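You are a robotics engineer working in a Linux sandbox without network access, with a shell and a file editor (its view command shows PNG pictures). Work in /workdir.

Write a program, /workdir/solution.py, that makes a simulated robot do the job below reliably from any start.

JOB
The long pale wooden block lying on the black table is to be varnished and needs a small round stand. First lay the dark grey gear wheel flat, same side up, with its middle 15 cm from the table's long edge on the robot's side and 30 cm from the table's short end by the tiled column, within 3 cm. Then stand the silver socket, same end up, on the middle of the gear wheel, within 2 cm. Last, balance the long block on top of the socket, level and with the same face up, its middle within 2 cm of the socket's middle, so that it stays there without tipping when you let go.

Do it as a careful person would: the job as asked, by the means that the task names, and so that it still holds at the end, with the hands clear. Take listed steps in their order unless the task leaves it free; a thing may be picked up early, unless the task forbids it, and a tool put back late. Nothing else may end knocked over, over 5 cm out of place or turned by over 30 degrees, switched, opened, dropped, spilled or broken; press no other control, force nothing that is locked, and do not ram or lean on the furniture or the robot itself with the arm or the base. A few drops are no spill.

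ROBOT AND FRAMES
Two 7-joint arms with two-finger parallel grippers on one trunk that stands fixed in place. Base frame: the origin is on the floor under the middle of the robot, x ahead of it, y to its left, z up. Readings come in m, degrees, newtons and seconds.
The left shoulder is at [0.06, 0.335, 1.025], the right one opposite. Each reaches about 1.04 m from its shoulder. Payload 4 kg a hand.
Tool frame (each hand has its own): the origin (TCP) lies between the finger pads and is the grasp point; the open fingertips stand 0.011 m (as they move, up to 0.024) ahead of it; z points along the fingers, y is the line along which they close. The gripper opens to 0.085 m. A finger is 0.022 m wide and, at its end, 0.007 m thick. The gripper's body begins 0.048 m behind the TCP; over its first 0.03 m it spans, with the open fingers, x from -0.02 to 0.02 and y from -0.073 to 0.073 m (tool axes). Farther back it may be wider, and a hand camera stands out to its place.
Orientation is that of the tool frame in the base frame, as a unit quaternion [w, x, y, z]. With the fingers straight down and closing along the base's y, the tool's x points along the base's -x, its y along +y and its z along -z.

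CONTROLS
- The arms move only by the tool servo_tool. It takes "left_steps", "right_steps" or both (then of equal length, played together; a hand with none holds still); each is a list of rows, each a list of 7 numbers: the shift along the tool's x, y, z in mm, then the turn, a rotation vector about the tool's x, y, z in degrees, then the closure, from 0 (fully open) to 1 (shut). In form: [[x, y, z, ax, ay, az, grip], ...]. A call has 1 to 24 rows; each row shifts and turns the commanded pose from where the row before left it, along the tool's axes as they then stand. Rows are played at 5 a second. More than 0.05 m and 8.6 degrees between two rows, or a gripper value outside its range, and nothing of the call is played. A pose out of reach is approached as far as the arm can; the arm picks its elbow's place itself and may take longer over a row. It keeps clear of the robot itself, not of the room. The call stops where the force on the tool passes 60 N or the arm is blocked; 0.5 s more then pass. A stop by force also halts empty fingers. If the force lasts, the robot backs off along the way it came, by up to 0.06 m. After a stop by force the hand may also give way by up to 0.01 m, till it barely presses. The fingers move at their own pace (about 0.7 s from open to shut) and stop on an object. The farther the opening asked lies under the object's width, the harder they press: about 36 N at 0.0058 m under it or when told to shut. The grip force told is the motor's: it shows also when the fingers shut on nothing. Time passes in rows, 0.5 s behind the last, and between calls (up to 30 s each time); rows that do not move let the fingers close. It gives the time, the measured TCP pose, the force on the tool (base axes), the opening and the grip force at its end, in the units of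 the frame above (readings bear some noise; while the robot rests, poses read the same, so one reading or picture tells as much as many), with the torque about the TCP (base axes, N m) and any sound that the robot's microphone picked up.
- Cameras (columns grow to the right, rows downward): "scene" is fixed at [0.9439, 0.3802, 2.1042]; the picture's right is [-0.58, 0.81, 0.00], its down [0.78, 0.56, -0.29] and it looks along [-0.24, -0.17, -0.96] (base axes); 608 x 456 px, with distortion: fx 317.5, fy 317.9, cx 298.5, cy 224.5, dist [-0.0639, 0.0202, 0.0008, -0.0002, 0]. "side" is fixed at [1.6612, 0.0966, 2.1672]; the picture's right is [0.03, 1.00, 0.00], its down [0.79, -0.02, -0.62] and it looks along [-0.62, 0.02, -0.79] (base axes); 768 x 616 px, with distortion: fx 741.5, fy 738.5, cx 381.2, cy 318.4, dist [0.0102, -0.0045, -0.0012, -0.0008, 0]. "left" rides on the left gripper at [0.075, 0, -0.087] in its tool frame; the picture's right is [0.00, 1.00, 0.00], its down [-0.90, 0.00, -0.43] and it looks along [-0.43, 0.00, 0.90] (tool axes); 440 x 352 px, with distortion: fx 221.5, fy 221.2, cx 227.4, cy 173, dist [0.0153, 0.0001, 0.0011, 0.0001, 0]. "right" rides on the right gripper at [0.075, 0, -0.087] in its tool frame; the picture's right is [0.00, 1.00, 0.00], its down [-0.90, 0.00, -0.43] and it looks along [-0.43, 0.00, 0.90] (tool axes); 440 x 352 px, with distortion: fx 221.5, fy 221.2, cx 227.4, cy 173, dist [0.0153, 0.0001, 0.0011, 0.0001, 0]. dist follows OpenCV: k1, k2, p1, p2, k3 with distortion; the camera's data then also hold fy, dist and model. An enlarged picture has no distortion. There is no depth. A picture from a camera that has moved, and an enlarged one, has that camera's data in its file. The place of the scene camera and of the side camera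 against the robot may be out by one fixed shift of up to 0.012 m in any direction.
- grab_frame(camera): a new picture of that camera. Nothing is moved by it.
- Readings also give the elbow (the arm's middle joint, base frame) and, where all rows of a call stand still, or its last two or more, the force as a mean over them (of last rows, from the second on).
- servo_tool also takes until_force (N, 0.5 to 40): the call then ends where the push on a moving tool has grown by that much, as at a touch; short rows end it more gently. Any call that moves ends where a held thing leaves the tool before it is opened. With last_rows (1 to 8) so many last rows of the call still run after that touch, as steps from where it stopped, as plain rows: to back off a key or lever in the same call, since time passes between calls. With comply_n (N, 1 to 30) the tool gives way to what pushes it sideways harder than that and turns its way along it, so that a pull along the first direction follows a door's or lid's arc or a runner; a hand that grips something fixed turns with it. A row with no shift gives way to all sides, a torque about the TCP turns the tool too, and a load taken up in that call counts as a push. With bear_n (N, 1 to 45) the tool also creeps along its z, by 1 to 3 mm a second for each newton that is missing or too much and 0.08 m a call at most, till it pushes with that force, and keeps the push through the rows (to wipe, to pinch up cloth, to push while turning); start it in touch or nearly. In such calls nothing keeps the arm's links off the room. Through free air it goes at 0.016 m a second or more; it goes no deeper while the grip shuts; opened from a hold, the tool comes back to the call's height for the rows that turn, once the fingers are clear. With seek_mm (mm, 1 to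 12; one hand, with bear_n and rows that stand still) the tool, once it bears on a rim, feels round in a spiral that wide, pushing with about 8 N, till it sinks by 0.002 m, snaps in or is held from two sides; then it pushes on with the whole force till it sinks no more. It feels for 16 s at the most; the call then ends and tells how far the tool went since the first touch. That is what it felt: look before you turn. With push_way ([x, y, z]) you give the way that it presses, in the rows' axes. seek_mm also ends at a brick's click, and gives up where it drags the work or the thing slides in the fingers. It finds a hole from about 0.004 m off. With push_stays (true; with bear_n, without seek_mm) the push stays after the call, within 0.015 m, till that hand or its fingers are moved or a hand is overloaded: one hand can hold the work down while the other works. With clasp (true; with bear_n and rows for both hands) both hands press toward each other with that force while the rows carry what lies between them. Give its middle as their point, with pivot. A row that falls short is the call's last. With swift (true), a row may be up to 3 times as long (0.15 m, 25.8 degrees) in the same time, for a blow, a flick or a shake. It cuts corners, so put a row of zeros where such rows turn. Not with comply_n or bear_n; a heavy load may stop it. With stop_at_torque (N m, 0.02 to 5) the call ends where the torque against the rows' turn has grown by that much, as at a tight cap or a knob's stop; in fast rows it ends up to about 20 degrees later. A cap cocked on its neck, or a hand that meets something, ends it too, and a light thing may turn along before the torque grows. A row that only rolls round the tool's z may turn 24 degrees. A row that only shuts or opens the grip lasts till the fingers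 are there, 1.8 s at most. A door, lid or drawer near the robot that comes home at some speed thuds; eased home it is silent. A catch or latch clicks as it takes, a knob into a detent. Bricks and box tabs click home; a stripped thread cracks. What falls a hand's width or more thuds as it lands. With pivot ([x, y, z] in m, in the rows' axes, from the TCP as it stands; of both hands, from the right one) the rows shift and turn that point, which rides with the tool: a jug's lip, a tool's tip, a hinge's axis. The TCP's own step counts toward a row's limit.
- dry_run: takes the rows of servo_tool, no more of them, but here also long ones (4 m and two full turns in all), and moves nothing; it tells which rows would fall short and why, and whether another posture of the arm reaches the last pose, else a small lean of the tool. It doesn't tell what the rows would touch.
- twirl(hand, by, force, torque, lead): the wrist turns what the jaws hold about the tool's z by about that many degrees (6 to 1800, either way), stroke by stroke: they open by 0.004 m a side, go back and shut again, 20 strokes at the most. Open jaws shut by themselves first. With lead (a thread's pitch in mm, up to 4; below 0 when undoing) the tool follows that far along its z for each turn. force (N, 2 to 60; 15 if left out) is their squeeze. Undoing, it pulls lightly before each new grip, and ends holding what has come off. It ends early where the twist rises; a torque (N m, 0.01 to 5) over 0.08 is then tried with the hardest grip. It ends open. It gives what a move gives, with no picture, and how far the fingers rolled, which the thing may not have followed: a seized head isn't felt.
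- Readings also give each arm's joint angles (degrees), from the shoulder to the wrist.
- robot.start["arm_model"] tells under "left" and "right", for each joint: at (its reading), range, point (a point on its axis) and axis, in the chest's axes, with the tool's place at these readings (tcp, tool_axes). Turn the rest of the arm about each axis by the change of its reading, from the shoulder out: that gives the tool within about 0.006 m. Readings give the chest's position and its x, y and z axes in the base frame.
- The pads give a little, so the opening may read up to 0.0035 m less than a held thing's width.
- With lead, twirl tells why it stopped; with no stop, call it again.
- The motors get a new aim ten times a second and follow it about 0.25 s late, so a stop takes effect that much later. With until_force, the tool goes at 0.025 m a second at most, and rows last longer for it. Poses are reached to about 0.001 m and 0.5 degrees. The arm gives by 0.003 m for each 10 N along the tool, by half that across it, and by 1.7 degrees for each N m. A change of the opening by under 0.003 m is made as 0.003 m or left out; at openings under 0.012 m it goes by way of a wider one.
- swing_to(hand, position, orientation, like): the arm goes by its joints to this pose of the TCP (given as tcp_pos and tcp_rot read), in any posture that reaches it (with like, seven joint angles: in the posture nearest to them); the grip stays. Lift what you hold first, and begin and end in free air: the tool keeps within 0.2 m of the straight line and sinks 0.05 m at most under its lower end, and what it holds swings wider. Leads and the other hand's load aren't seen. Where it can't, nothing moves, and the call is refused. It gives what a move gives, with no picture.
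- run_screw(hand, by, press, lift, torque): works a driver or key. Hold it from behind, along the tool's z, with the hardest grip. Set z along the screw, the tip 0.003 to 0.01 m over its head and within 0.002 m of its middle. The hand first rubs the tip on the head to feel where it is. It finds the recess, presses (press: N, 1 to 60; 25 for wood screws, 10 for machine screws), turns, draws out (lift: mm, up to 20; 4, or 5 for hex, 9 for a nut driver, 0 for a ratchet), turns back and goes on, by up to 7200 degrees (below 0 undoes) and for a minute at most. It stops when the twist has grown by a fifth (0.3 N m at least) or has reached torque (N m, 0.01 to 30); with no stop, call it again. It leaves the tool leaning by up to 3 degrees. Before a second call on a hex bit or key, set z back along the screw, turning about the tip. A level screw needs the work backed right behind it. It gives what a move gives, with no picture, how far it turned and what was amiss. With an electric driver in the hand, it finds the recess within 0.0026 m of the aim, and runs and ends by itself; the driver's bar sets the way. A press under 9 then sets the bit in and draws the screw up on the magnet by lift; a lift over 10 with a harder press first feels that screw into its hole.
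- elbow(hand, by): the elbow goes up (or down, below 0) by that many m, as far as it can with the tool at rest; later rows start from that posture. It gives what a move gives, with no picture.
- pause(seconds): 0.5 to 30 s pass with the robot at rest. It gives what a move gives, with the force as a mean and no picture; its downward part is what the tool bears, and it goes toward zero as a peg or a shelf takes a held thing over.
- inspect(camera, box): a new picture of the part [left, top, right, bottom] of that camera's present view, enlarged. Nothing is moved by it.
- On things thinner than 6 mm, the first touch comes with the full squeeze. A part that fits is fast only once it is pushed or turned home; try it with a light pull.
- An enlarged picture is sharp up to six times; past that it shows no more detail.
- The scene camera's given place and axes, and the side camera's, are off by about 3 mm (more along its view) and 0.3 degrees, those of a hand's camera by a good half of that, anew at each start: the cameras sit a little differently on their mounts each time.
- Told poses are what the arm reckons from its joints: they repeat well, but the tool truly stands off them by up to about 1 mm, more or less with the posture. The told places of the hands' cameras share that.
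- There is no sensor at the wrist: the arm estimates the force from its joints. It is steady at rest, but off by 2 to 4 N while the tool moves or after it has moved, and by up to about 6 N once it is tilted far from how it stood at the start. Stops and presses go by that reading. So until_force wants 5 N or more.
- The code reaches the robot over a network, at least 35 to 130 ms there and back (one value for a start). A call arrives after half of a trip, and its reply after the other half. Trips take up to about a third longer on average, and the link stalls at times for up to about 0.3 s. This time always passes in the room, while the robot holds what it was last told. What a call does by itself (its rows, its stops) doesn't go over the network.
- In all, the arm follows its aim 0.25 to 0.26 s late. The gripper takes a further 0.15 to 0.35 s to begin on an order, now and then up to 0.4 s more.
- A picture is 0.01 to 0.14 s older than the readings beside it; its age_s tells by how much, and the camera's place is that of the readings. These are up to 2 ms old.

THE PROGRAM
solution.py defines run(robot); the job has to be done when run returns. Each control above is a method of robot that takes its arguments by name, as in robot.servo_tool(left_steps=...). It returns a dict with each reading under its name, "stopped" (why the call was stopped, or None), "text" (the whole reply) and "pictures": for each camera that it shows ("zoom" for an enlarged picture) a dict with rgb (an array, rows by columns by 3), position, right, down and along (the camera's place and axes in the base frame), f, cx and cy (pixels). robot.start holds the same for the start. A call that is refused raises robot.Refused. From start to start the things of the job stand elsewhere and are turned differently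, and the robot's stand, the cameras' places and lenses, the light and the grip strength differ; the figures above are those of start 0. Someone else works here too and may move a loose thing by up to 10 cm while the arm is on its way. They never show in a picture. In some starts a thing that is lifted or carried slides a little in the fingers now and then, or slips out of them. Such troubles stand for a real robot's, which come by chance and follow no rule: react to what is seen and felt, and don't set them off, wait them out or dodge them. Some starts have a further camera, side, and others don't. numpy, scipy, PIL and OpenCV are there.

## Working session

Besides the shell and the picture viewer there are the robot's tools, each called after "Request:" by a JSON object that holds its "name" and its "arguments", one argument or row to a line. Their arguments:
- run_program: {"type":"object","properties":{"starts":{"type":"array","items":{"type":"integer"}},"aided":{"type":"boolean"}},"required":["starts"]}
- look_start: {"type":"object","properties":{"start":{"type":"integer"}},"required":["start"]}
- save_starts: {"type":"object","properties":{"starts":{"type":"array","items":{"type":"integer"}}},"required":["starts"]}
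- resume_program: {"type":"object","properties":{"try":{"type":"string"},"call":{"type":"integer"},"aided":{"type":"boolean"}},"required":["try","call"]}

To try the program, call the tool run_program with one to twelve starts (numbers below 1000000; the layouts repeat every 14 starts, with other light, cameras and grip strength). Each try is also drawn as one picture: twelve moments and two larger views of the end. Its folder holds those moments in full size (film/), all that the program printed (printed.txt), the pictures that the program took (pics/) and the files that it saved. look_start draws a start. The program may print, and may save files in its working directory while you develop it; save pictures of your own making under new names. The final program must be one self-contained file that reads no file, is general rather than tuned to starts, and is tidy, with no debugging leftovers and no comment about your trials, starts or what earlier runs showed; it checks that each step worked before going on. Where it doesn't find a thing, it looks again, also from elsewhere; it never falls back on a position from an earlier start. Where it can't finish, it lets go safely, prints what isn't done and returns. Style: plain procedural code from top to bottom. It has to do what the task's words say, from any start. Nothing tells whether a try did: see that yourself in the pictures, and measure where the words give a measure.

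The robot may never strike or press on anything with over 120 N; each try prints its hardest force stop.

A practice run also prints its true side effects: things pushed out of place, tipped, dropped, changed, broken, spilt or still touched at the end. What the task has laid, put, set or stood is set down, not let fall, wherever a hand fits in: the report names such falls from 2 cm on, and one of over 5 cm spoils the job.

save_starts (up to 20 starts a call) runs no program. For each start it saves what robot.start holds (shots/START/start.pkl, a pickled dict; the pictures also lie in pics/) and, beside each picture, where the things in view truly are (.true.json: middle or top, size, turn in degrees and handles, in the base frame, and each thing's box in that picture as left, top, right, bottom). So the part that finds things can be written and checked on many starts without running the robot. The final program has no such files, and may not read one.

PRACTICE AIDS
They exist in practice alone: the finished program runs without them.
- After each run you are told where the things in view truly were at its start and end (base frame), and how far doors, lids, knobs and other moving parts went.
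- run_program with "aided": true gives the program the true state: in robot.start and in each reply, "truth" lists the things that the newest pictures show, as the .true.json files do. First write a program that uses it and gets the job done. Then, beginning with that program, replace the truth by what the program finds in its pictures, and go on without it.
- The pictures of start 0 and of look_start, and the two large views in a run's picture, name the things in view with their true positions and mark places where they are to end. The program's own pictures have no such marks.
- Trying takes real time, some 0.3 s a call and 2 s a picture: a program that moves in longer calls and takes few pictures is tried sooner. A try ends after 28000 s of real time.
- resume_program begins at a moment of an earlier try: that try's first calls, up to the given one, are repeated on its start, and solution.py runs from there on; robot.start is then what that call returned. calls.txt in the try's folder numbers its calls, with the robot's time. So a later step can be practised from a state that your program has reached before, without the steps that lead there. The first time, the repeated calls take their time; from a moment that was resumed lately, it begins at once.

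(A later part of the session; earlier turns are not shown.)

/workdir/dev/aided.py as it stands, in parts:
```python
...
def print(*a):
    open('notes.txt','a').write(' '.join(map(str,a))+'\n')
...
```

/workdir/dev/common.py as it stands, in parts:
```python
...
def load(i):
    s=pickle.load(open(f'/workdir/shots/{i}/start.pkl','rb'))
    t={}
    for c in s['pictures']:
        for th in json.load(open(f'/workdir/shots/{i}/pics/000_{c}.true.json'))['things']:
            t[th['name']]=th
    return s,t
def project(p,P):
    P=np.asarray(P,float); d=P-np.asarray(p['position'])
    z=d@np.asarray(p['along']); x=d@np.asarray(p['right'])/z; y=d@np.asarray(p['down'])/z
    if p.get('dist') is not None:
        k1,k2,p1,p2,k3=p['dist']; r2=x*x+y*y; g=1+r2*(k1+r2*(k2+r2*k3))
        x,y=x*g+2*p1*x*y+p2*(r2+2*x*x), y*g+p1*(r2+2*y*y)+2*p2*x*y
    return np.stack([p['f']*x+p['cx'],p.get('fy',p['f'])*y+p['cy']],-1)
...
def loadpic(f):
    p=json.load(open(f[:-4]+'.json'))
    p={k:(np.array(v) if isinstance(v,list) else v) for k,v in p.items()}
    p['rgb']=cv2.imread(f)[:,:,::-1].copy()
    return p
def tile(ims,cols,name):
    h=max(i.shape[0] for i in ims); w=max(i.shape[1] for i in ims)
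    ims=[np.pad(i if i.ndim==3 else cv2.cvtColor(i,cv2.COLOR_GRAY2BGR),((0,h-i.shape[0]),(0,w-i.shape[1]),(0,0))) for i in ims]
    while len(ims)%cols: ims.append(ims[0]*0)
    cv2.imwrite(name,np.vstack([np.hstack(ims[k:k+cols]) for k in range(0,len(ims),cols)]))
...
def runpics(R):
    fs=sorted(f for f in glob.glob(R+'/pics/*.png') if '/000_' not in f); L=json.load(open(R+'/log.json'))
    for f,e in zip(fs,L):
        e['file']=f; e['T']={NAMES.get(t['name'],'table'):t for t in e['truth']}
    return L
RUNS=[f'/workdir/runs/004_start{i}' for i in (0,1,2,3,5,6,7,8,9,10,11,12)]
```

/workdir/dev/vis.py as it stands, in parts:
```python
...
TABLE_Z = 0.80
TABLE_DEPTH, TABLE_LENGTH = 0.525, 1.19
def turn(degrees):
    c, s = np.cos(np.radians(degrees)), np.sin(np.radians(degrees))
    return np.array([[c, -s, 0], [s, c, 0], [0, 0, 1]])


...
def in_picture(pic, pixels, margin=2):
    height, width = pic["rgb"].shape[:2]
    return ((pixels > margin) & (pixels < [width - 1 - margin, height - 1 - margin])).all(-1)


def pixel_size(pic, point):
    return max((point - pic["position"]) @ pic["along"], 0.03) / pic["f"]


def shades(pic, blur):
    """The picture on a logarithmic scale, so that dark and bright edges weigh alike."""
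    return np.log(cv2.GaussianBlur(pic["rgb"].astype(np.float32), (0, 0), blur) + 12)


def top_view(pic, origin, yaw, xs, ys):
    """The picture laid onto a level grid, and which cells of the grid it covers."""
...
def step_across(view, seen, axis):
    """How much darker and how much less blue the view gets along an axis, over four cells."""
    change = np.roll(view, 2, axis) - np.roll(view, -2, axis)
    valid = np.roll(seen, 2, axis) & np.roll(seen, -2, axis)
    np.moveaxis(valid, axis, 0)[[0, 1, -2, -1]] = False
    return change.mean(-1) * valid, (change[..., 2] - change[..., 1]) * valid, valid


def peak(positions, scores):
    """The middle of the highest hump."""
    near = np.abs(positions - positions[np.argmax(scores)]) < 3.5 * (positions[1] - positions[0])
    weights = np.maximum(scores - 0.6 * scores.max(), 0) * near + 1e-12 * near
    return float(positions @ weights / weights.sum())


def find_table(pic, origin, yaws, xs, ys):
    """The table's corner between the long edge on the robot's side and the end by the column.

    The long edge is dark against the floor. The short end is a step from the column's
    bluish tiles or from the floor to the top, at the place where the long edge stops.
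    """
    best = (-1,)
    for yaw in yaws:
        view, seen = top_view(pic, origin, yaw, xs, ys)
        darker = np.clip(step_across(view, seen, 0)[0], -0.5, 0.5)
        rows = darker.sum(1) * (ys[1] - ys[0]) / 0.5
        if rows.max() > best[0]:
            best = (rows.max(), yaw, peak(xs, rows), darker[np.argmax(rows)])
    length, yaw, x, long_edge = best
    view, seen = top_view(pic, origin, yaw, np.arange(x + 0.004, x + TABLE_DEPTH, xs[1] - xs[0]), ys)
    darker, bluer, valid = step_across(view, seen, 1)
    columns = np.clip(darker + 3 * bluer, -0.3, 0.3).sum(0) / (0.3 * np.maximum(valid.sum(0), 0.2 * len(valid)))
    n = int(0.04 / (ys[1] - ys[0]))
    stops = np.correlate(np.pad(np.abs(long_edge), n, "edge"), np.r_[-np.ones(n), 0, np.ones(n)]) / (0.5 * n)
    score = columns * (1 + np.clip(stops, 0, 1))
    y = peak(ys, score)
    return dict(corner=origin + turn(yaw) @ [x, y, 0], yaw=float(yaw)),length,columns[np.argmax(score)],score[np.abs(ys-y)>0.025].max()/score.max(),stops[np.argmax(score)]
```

```bash
cd /workdir; python3 - <<'E'
s=open('dev/vis.py').read()
a=s.index('def find_table(')
s=s[:a]+'''def rough_table(pic):
    """Where a rectangle of the table's size lies best on the edges in a wide picture."""
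    cell = 0.006
    xs, ys = np.arange(-0.35, 0.90, cell), np.arange(-1.0, 1.4, cell)
    deep, long = round(TABLE_DEPTH / cell), round(TABLE_LENGTH / cell)
    origin = np.array([0.5, 0.0, TABLE_Z])
    best = (-np.inf, None)
    for yaw in np.arange(-25.0, 25.1, 1.0):
        view, seen = top_view(pic, origin, yaw, xs, ys)
        inward = step_across(view, seen, 0)[0]
        darker, bluer, _ = step_across(view, seen, 1)
        near = np.cumsum(np.clip(inward, -0.4, 0.4), 1)[:-deep]
        far = np.cumsum(np.clip(-inward, -0.1, 0.3), 1)[deep:]
        right = np.cumsum(np.clip(darker + 3 * bluer, -0.4, 0.4), 0)[:, :-long]
        left = np.cumsum(np.clip(-darker, -0.1, 0.3), 0)[:, long:]
        rough = np.cumsum(np.cumsum(np.minimum(np.hypot(inward, darker), 0.5), 0), 1)
        half = rough[deep - 4:-4] - rough[4:4 - deep]
        score = ((near + far)[:, long:] - (near + far)[:, :-long]
                 + 1.5 * ((right + left)[deep:] - (right + left)[:-deep])
                 - 0.02 * (half[:, deep:deep - long] - half[:, 4:4 - long]))
        i, j = np.unravel_index(np.argmax(score), score.shape)
        if score[i, j] > best[0]:
            best = (score[i, j], dict(corner=origin + turn(yaw) @ [xs[i], ys[j], 0], yaw=float(yaw)))
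    return best[1]


def fit_table(pic, table, cell, length):
    """Measures the long edge on the robot's side and the end by the column near a known place."""
    xs, ys = np.arange(-0.045, 0.045, cell), np.arange(0.0, length, cell)
    best = (0.0, 0.0, 0.0)
    for yaw in table["yaw"] + np.arange(-1.5, 1.6, 0.25) * (length > 0.5):
        view, seen = top_view(pic, table["corner"], yaw, xs, ys)
        rows = np.clip(step_across(view, seen, 0)[0], -0.6, 0.6).mean(1)
        best = max(best, (rows.max(), yaw, peak(xs, rows)))
    long_step, yaw, x = best
    view, seen = top_view(pic, table["corner"], yaw, np.arange(x + 0.004, x + 0.45 * length, cell), xs)
    darker, bluer, valid = step_across(view, seen, 1)
    columns = np.clip(darker + 3 * bluer, -0.5, 0.5).sum(0) / np.maximum(valid.sum(0), 0.3 * len(valid))
    if long_step < 0.08 or columns.max() < 0.08:
        return None
    return dict(corner=table["corner"] + turn(yaw) @ [x, peak(xs, columns), 0], yaw=float(yaw),q=(long_step,columns.max()))
'''
open('dev/vis.py','w').write(s)
E
cat > dev/tab.py <<'E'
import sys,time; sys.path.insert(0,'/workdir/dev')
from common import load,tile,loadpic,runpics,RUNS
from vis import *
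np.set_printoptions(suppress=True,precision=2,linewidth=200)
for cam in ('scene','side'):
  O=[]
  for i in range(80):
    s,t=load(i); top=t['far black table top']['top']; o=np.array([top[0]-0.2625,top[1]-0.595,0.8])
    t0=time.time()
    r=rough_table(s['pictures'][cam]); f=fit_table(s['pictures'][cam],r,0.003,1.0)
    if f is None: print('none',i); continue
    O.append([i,*(1000*(r['corner']-o))[:2],r['yaw'],*(1000*(f['corner']-o))[:2],f['yaw'],*f['q']])
  O=np.array(O); print(time.time()-t0); print(O.mean(0),O.std(0),O.min(0),O.max(0),sep='\n'); print(O[np.argsort(-np.abs(O[:,4:6]).max(1))[:4]])
for R in RUNS:
    L=runpics(R); top=L[0]['T']['table']['top']; o=np.array([top[0]-0.2625,top[1]-0.595,0.8])
    for e in L:
        if e['tag']=='corner':
            r=fit_table(loadpic(e['file']),dict(corner=o+[0.013,-0.011,0],yaw=0.5),0.0015,0.3)
            print(R[-7:],1000*(r['corner']-o)[:2],r['yaw'],np.array(r['q']),end='; ')
E
python3 dev/tab.py
```

```text
0.7130715847015381
[39.5  -0.67  0.37 -0.12  1.99  0.05  0.1   0.45  0.31]
[23.09  8.81  8.65  0.43  6.95  7.59  0.27  0.11  0.06]
[  0.   -24.06 -18.    -2.   -13.36 -17.2   -0.5    0.24   0.16]
[79.   19.31 26.    1.   18.39 17.82  1.    0.6   0.43]
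[[ 52.    13.5    0.     0.    18.39   2.06   0.25   0.24   0.25]
 [ 41.    -6.5   26.     0.     3.6   17.82   0.25   0.59   0.38]
 [ 43.     1.5   18.     0.    -5.72  17.79   0.     0.4    0.27]
 [ 75.    11.5  -14.     0.    10.11 -17.2    0.5    0.43   0.34]]
none 7
none 16
none 22
none 31
none 41
none 44
none 45
none 48
none 60
none 61
none 65
none 71
none 72
0.9641072750091553
[38.46  2.18  1.13 -0.22  3.2  -0.36  0.01  0.37  0.33]
[23.47 42.34 54.22  2.36 40.67 52.37  2.2   0.09  0.09]
[   0.   -270.5  -398.69   -4.   -271.55 -387.84   -3.5     0.16    0.1 ]
[ 79.   114.51 136.94  16.   101.82 129.21  15.75   0.57   0.5 ]
[[  18.    114.51 -398.69   16.    101.82 -387.84   15.75    0.57    0.1 ]
 [  17.   -270.5    -6.      0.   -271.55   -0.85    0.25    0.51    0.1 ]
 [   9.     21.75  136.94    1.     -2.36  129.21    0.      0.33    0.15]
 [  14.     28.11  109.06    1.      8.03  107.5     0.      0.39    0.12]]
_start0 [ 3.6  -0.06] 0.5 [0.42 0.44]; _start1 [2.84 4.59] 0.5 [0.32 0.4 ]; _start2 [5.99 5.42] 0.5 [0.34 0.33]; _start3 [6.15 5.6 ] 0.5 [0.46 0.39]; _start5 [4.25 2.02] 0.5 [0.39 0.27]; _start6 [3.4  3.16] 0.5 [0.3  0.25]; _start7 [2.98 3.04] 0.5 [0.27 0.42]; _start8 [2.5  4.46] 0.5 [0.25 0.35]; _start9 [3.83 6.23] 0.5 [0.32 0.34]; start10 [4.9  1.32] 0.5 [0.32 0.37]; start11 [1.69 2.78] 0.5 [0.35 0.36]; start12 [1.32 1.28] 0.5 [0.27 0.4 ]; 
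```

```bash
cd /workdir; cat > dev/col.py <<'E'
import sys,time; sys.path.insert(0,'/workdir/dev')
from common import load,tile,loadpic,runpics,RUNS
from vis import *
np.set_printoptions(suppress=True,precision=2,linewidth=200)
O=[]
for i in range(80):
    s,t=load(i); top=t['far black table top']['top']; o=np.array([top[0]-0.2625,top[1]-0.595,0.8])
    p=s['pictures']['scene']
    def med(c,hx,hy):
        v,seen=top_view(p,np.array(c),0,np.arange(-hx,hx,0.004),np.arange(-hy,hy,0.004)); 
        if not seen.any(): return np.full(3,np.nan)
        v=np.median(v[seen],0); return np.array([v.mean(),v[0]-v[2],v[0]-v[1]])
    T=med(o+[.26,.4,0],.24,.38)
    O.append(np.r_[T,med(np.array(t['wooden block']['centre'])+[0,0,.025],.015,.1)-T,med(o+[.395,.59,.035],.015,.03)-T,med(o+[-.05,.2,0],.02,.2)-T])
O=np.array(O); print(np.nanpercentile(O,[0,5,50,95,100],axis=0))
ims=[]
for R in RUNS[:4]:
    L=runpics(R)
    for e in L:
        if e['tag']=='look block':
            p=loadpic(e['file']); t=e['T']['block']
            q=dict(p); v,seen=top_view(p,np.array(t['centre'])+[0,0,.025],t['yaw'],np.arange(-.14,.14,.0004),np.arange(-.05,.05,.0004))
            v=np.clip(np.exp(v)-12,0,255).astype(np.uint8)[:,:,::-1].copy()
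            for k in (350-312,350+312): v[k,::4]=(0,255,0)
            for k in (125-75,125+75): v[::4,k]=(0,255,0)
            ims.append(v); break
p=loadpic('runs/002_start1/pics/003_zoom.png'); ims.append(cv2.resize(p['rgb'][220:500,50:330,::-1],(700,700),interpolation=cv2.INTER_CUBIC))
cv2.imwrite('dev/out/t.png',np.hstack([i[:700] for i in ims]))
E
python3 dev/col.py
```

```text
[[ 3.63 -0.03 -0.09  0.63  0.23  0.1   0.57  0.6   0.25  0.18 -0.11 -0.03]
 [ 3.67  0.04 -0.02  0.75  0.25  0.1   0.63  0.61  0.26  0.87 -0.03 -0.01]
 [ 3.85  0.17  0.06  0.89  0.27  0.11  0.73  0.62  0.27  1.08 -0.    0.  ]
 [ 4.1   0.27  0.11  1.02  0.31  0.13  0.82  0.64  0.28  1.22  0.02  0.01]
 [ 4.19  0.28  0.12  1.11  0.32  0.13  0.86  0.65  0.28  1.31  0.03  0.02]]
```

View /workdir/dev/out/t.png

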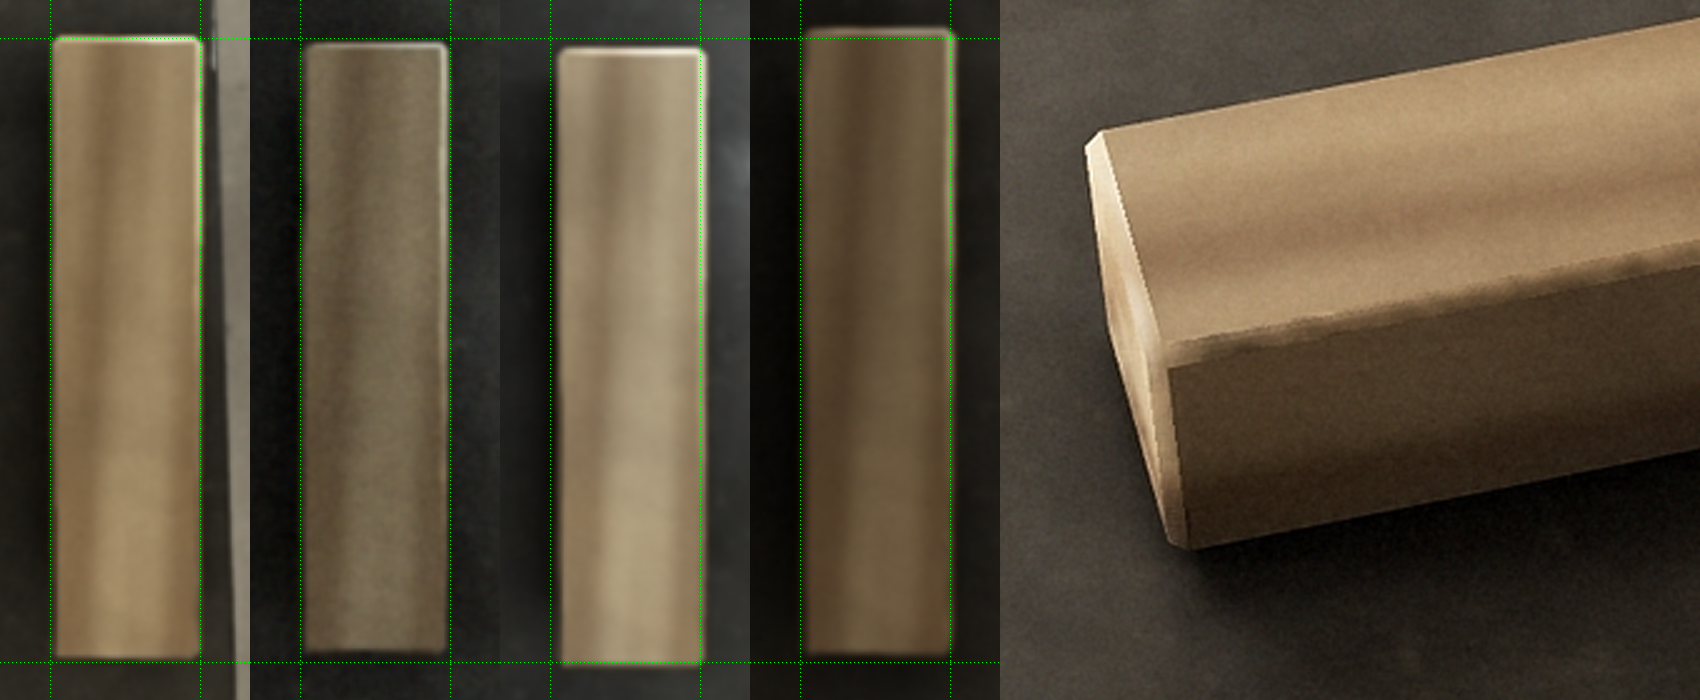

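```bash
cd /workdir; cat >> dev/vis.py <<'E'


SIZE = {"gear": (0.079, 0.079, 0.022), "socket": (0.039, 0.039, 0.038),
        "block": (0.250, 0.060, 0.050), "sander": (0.112, 0.068, 0.035)}
ON_ITS_SIDE = np.array([[0.0, 0, 1], [0, 1, 0], [-1, 0, 0]])


def circle(radius, z, count):
    a = np.linspace(0, 2 * np.pi, count, endpoint=False)
    return np.c_[radius * np.cos(a), radius * np.sin(a), np.full(count, z), -np.sin(a), np.cos(a), 0 * a]


def line(start, end, count):
    way = (end - start) / np.linalg.norm(end - start)
    return np.c_[start + np.outer((np.arange(count) + 0.5) / count, end - start), np.tile(way, (count, 1))]


def gear_edges(eye):
    a = np.arange(49) * np.pi / 24
    radius = np.where(np.arange(49) % 2, 0.0342, 0.0387)
    teeth = np.c_[radius * np.cos(a), radius * np.sin(a), np.full(49, 0.0035)]
    return np.vstack([circle(0.011, 0.011, 24), circle(0.0194, 0.0105, 24)]
                     + [line(p, q, 2) for p, q in zip(teeth, teeth[1:])])


def rim_edges(eye):
    return np.vstack([circle(0.0146, 0.019, 40), circle(0.0185, 0.0188, 40)])


def tube_edges(eye):
    """The outline of the socket and what shows of its two ends."""
    edges = []
    for end in (1, -1):
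        rim = circle(0.0190, end * 0.0183, 36)
        if end * eye[2] < 0.019:
            rim = rim[rim[:, :2] @ eye[:2] > 0]
        elif end > 0:
            edges.append(circle(0.0146, 0.019, 30))
        edges.append(rim)
    for side in (1, -1):
        a = np.arctan2(eye[1], eye[0]) + side * np.arccos(0.0194 / max(np.hypot(*eye[:2]), 0.02))
        x, y = 0.0194 * np.cos(a), 0.0194 * np.sin(a)
        edges.append(line(np.array([x, y, -0.017]), np.array([x, y, 0.017]), 12))
    return np.vstack(edges)


def block_edges(eye):
    """The outline of the chamfered block, running round it always the same way."""
    signs = np.array([[x, y, z] for x in (1, -1) for y in (1, -1) for z in (1, -1)])
    corners = np.vstack([signs * (np.array(SIZE["block"]) / 2 - 0.003 * (1 - axis)) for axis in np.eye(3)])
    across = np.linalg.svd(eye[None])[2][1]
    rays = corners - eye
    flat = np.c_[rays @ across, rays @ np.cross(-eye / np.linalg.norm(eye), across)]
    depth = np.maximum(-(rays @ eye) / np.linalg.norm(eye), 0.002)
    hull = corners[cv2.convexHull((flat / depth[:, None]).astype(np.float32), returnPoints=False)[:, 0]]
    return np.vstack([line(p, q, int(min(np.linalg.norm(q - p) / 0.003, 50)))
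                      for p, q in zip(hull, np.roll(hull, -1, 0)) if np.linalg.norm(q - p) > 0.01])


def is_upright(thing):
    return thing["rot"][2, 2] > np.cos(np.radians(8))


def edges_of(thing, eye):
    """Points on the edges of a thing that show from the eye, and the edges' directions."""
    model = {"gear": gear_edges, "block": block_edges,
             "socket": rim_edges if thing["rot"][2, 2] > 0.7 else tube_edges}[thing["name"]]
    edges = model((eye - thing["pos"]) @ thing["rot"])
    return thing["pos"] + edges[:, :3] @ thing["rot"].T, edges[:, 3:] @ thing["rot"].T


def edge_field(grey, seen):
    """Edge directions as doubled angles, strong edges counting about 1 and grain about 0."""
    slope = cv2.Sobel(grey, cv2.CV_32F, 1, 0) + 1j * cv2.Sobel(grey, cv2.CV_32F, 0, 1)
    seen = cv2.erode(seen.astype(np.uint8), np.ones((3, 3), np.uint8)) > 0
    grain = np.median(np.abs(slope[seen])) if seen.any() else 1.0
    return (slope ** 2 / (np.abs(slope) ** 2 + (2 * grain + 0.01) ** 2) * seen).astype(np.complex64)


def search(pic, guesses, reach, cell):
    """Slides each guess over the level round its place; returns the best places, best first."""
    middle, eye = guesses[0]["pos"], pic["position"]
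    n, rim = int(reach / cell), int(0.045 / cell)
    axis = np.arange(-n - rim, n + rim + 1) * cell
    fields, best, which = {}, np.full((2 * n + 1, 2 * n + 1), -1.0), np.zeros((2 * n + 1, 2 * n + 1), int)
    for k, guess in enumerate(guesses):
        points, ways = edges_of(guess, eye)
        levels = np.round((points[:, 2] - points[:, 2].max()) / 0.007) * 0.007 + round(points[:, 2].max(), 3)
        rays = points - eye
        spots = np.round((eye + rays * ((levels - eye[2]) / rays[:, 2])[:, None] - middle)[:, :2] / cell).astype(int)
        flat = ways - rays * (ways[:, 2] / rays[:, 2])[:, None]
        doubled = -np.exp(-2j * np.arctan2(flat[:, 0], flat[:, 1]))
        total = np.zeros(best.shape, np.float32)
        for level, (i, j), wanted in zip(np.round(levels, 3), np.clip(spots, -rim, rim) + rim, doubled):
            if level not in fields:
                view, seen = top_view(pic, np.r_[middle[:2], level], 0, axis, axis)
                field = edge_field(cv2.GaussianBlur(view.mean(-1), (0, 0), 0.6), seen)
                fields[level] = field.real.copy(), field.imag.copy()
            for part, weight in zip(fields[level], (wanted.real, wanted.imag)):
                total += np.float32(weight / len(points)) * part[i:i + 2 * n + 1, j:j + 2 * n + 1]
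        which[total > best] = k
        best = np.maximum(best, total)
    found = []
    for _ in range(4):
        i, j = np.unravel_index(np.argmax(best), best.shape)
        found.append(dict(guesses[which[i, j]], pos=middle + [(i - n) * cell, (j - n) * cell, 0], score=best[i, j]))
        cv2.circle(best, (int(j), int(i)), int(0.008 / cell), -1, -1)
    return found


def fit(pic, thing, shifts, turns, reach):
    """Moves a thing along the given shifts and about the given axes till its edges lie on the picture's.

    The result's score is the share of its edges that the picture bears out.
    """
    thing = dict(thing)
    size = pixel_size(pic, thing["pos"])
    blur = max(0.8, 0.0003 / size)
    logs = shades(pic, blur)
    signed = thing["name"] == "block"
    grey = logs.mean(-1) + (logs[..., 0] - logs[..., 2]) * (2 if signed else 0)
    for span in np.maximum(reach / size * np.array([1, 1, 0.7, 0.5, 0.3, 0.2, 0.2]), 2 * blur):
        points, ways = edges_of(thing, pic["position"])
        pixels = project(pic, points)
        keep = in_picture(pic, pixels)
        if keep.sum() < 20:
            return dict(thing, score=0.0, shown=0.0)
        points, ways, pixels = points[keep], ways[keep], pixels[keep]
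        along = project(pic, points + 1e-4 * ways) - pixels
        normal = along[:, ::-1] * [1, -1] / np.maximum(np.linalg.norm(along, axis=1), 1e-9)[:, None]
        offsets = np.arange(-span, span + 0.01, 0.25 * blur)
        probe = pixels[:, None] + offsets[:, None] * normal[:, None]
        slopes = [map_coordinates(grey, (probe - blur * way[:, None] / 2).T[::-1], order=1, mode="nearest").T
                  - map_coordinates(grey, (probe + blur * way[:, None] / 2).T[::-1], order=1, mode="nearest").T
                  for way in (normal, normal[:, ::-1] * [1, -1])]
        strength = np.maximum((slopes[0] if signed else np.abs(slopes[0])) - np.abs(slopes[1]), 0)
        at = np.argmax(strength * np.exp(-0.7 * (offsets / span) ** 2), 1)
        miss, height = offsets[at], strength[np.arange(len(at)), at]
        weight = height ** 2 / (height ** 2 + (0.06 if signed else 0.015) ** 2)
        motions = [np.tile(way, (len(points), 1)) for way in shifts]
        motions += [np.cross(way, points - thing["pos"]) / 0.03 for way in turns]
        jacobian = np.stack([((project(pic, points + 1e-5 * m) - pixels) * normal).sum(1) / 1e-5 for m in motions], 1)
        step = np.zeros(len(motions))
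        for _ in range(4):
            w = weight / (1 + ((miss - jacobian @ step) / (0.35 * span)) ** 2)
            step = np.linalg.solve(jacobian.T @ (w[:, None] * jacobian) + 0.02 / size ** 2 * np.eye(len(step)),
                                   jacobian.T @ (w * miss))
        thing["pos"] = thing["pos"] + step[:len(shifts)] @ np.reshape(shifts, (-1, 3))
        spin = step[len(shifts):] @ np.reshape(turns, (-1, 3)) / 0.03
        thing["rot"] = Rotation.from_rotvec(spin).as_matrix() @ thing["rot"]
    borne_out = weight * (np.abs(miss - jacobian @ step) < max(0.6 * span, 0.0007 / size))
    return dict(thing, score=float(borne_out.mean()), shown=float(keep.mean()))
E
cat > dev/ev1.py <<'E'
import sys,time; sys.path.insert(0,'/workdir/dev')
from common import load,tile,loadpic,runpics,RUNS
from vis import *
np.set_printoptions(suppress=True,precision=2,linewidth=200)
X,Y,Z=np.eye(3)
from collections import defaultdict
O=defaultdict(list)
for R in RUNS:
    L=runpics(R); top=L[0]['T']['table']['top']; o=np.array([top[0]-0.2625,top[1]-0.595,0.8]); k=0
    for e in L:
        if e['tag']=='tile':
            c=o+[(0.14,0.40)[k//2],(0.12,0.42)[k%2],0]; k+=1; names=['gear','socket']; reach=0.16
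        elif e['tag'] in('look gear','look socket') and not e['zoom']:
            names=[e['tag'][5:]]; c=np.array(e['T'][names[0]]['centre'])+[0.01,0.01,0]; reach=0.11
        else: continue
        p=loadpic(e['file'])
        for n in names:
            T=(L[0]['T'] if e['tag']=='tile' else e['T'])[n]
            if T['tilt']>5: continue
            tr=np.array(T['centre']); t0=time.time()
            g=[dict(name=n,pos=np.r_[c[:2],0.8+SIZE[n][2]/2],rot=turn(a)) for a in ((0,3.75,7.5,11.25) if n=='gear' else (0,))]
            F=search(p,g,reach,0.001); t1=time.time()
            for f in F:
                q=fit(p,f,[X,Y],[Z] if n=='gear' else [],0.002)
                d=np.linalg.norm(q['pos'][:2]-tr[:2]); other=np.linalg.norm(q['pos'][:2]-L[0]['T']['gear']['centre'][:2])<0.04 and n=='socket'
                O[n,e['tag'][:4],'ongear' if other else 'true' if d<(0.025 if e['tag']=='tile' else 0.006) and f is F[0] else 'false' if d>0.03 else 'near'].append([int(R.split('start')[1]),f['score'],q['score'],q['shown'],*(1000*(q['pos']-tr)[:2]),t1-t0,time.time()-t1])
for k in sorted(O):
    a=np.array(O[k]); print(k,len(a),'min',a.min(0)[1:],'max',a.max(0)[1:6], 'starts',len(set(a[:,0])))
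    if k[2]=='true': print(a[np.argsort(a[:,1])[:3]])
E
python3 dev/ev1.py
```

```text
('gear', 'look', 'false') 30 min [  0.12   0.19   1.   -99.05 -99.55   0.04   0.01] max [  0.16   0.42   1.    43.8  118.2 ] starts 12
('gear', 'look', 'near') 45 min [  0.12   0.22   1.   -28.21 -28.49   0.04   0.01] max [ 0.16  0.83  1.   28.41 29.63] starts 12
('gear', 'look', 'true') 1 min [0.14 0.39 1.   4.69 3.22 0.05 0.01] max [0.14 0.39 1.   4.69 3.22] starts 1
[[8.   0.14 0.39 1.   4.69 3.22 0.05 0.01]]
('gear', 'tile', 'false') 161 min [   0.09    0.11    0.72 -473.62 -379.23    0.08    0.02] max [  0.19   0.4    1.   448.34 488.3 ] starts 12
('gear', 'tile', 'near') 25 min [  0.14   0.2    1.   -29.52 -28.48   0.08   0.02] max [ 0.17  0.77  1.   28.89 29.69] starts 11
('gear', 'tile', 'true') 6 min [ 0.14  0.27  1.   -9.1  -1.43  0.08  0.02] max [ 0.18  0.41  1.   21.08 21.69] starts 5
[[ 8.    0.14  0.32  1.   -9.1  -1.43  0.08  0.02]
 [11.    0.16  0.27  1.   21.05  0.15  0.08  0.02]
 [11.    0.16  0.27  1.   21.08  0.1   0.08  0.02]]
('socket', 'look', 'false') 19 min [  0.19   0.2    0.9  -89.66 -80.89   0.02   0.01] max [  0.31   0.54   1.    95.95 111.46] starts 8
('socket', 'look', 'near') 41 min [  0.21   0.11   1.   -29.02 -29.34   0.02   0.01] max [ 0.36  0.53  1.   29.94 27.98] starts 11
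('socket', 'tile', 'false') 139 min [   0.15    0.13    0.44 -506.92 -549.84    0.03    0.01] max [  0.39   0.52   1.   417.23 382.07] starts 12
('socket', 'tile', 'near') 21 min [  0.24   0.13   1.   -26.05 -19.74   0.03   0.01] max [ 0.34  0.46  1.   28.57 28.04] starts 10
('socket', 'tile', 'ongear') 30 min [   0.23    0.23    1.   -253.83 -393.11    0.03    0.01] max [  0.34   0.49   1.   329.43 147.41] starts 12
('socket', 'tile', 'true') 2 min [  0.27   0.17   1.   -15.98  -7.99   0.03   0.01] max [ 0.35  0.33  1.   21.33 -0.46] starts 2
[[  7.     0.27   0.33   1.   -15.98  -7.99   0.03   0.01]
 [ 11.     0.35   0.17   1.    21.33  -0.46   0.03   0.01]]
```

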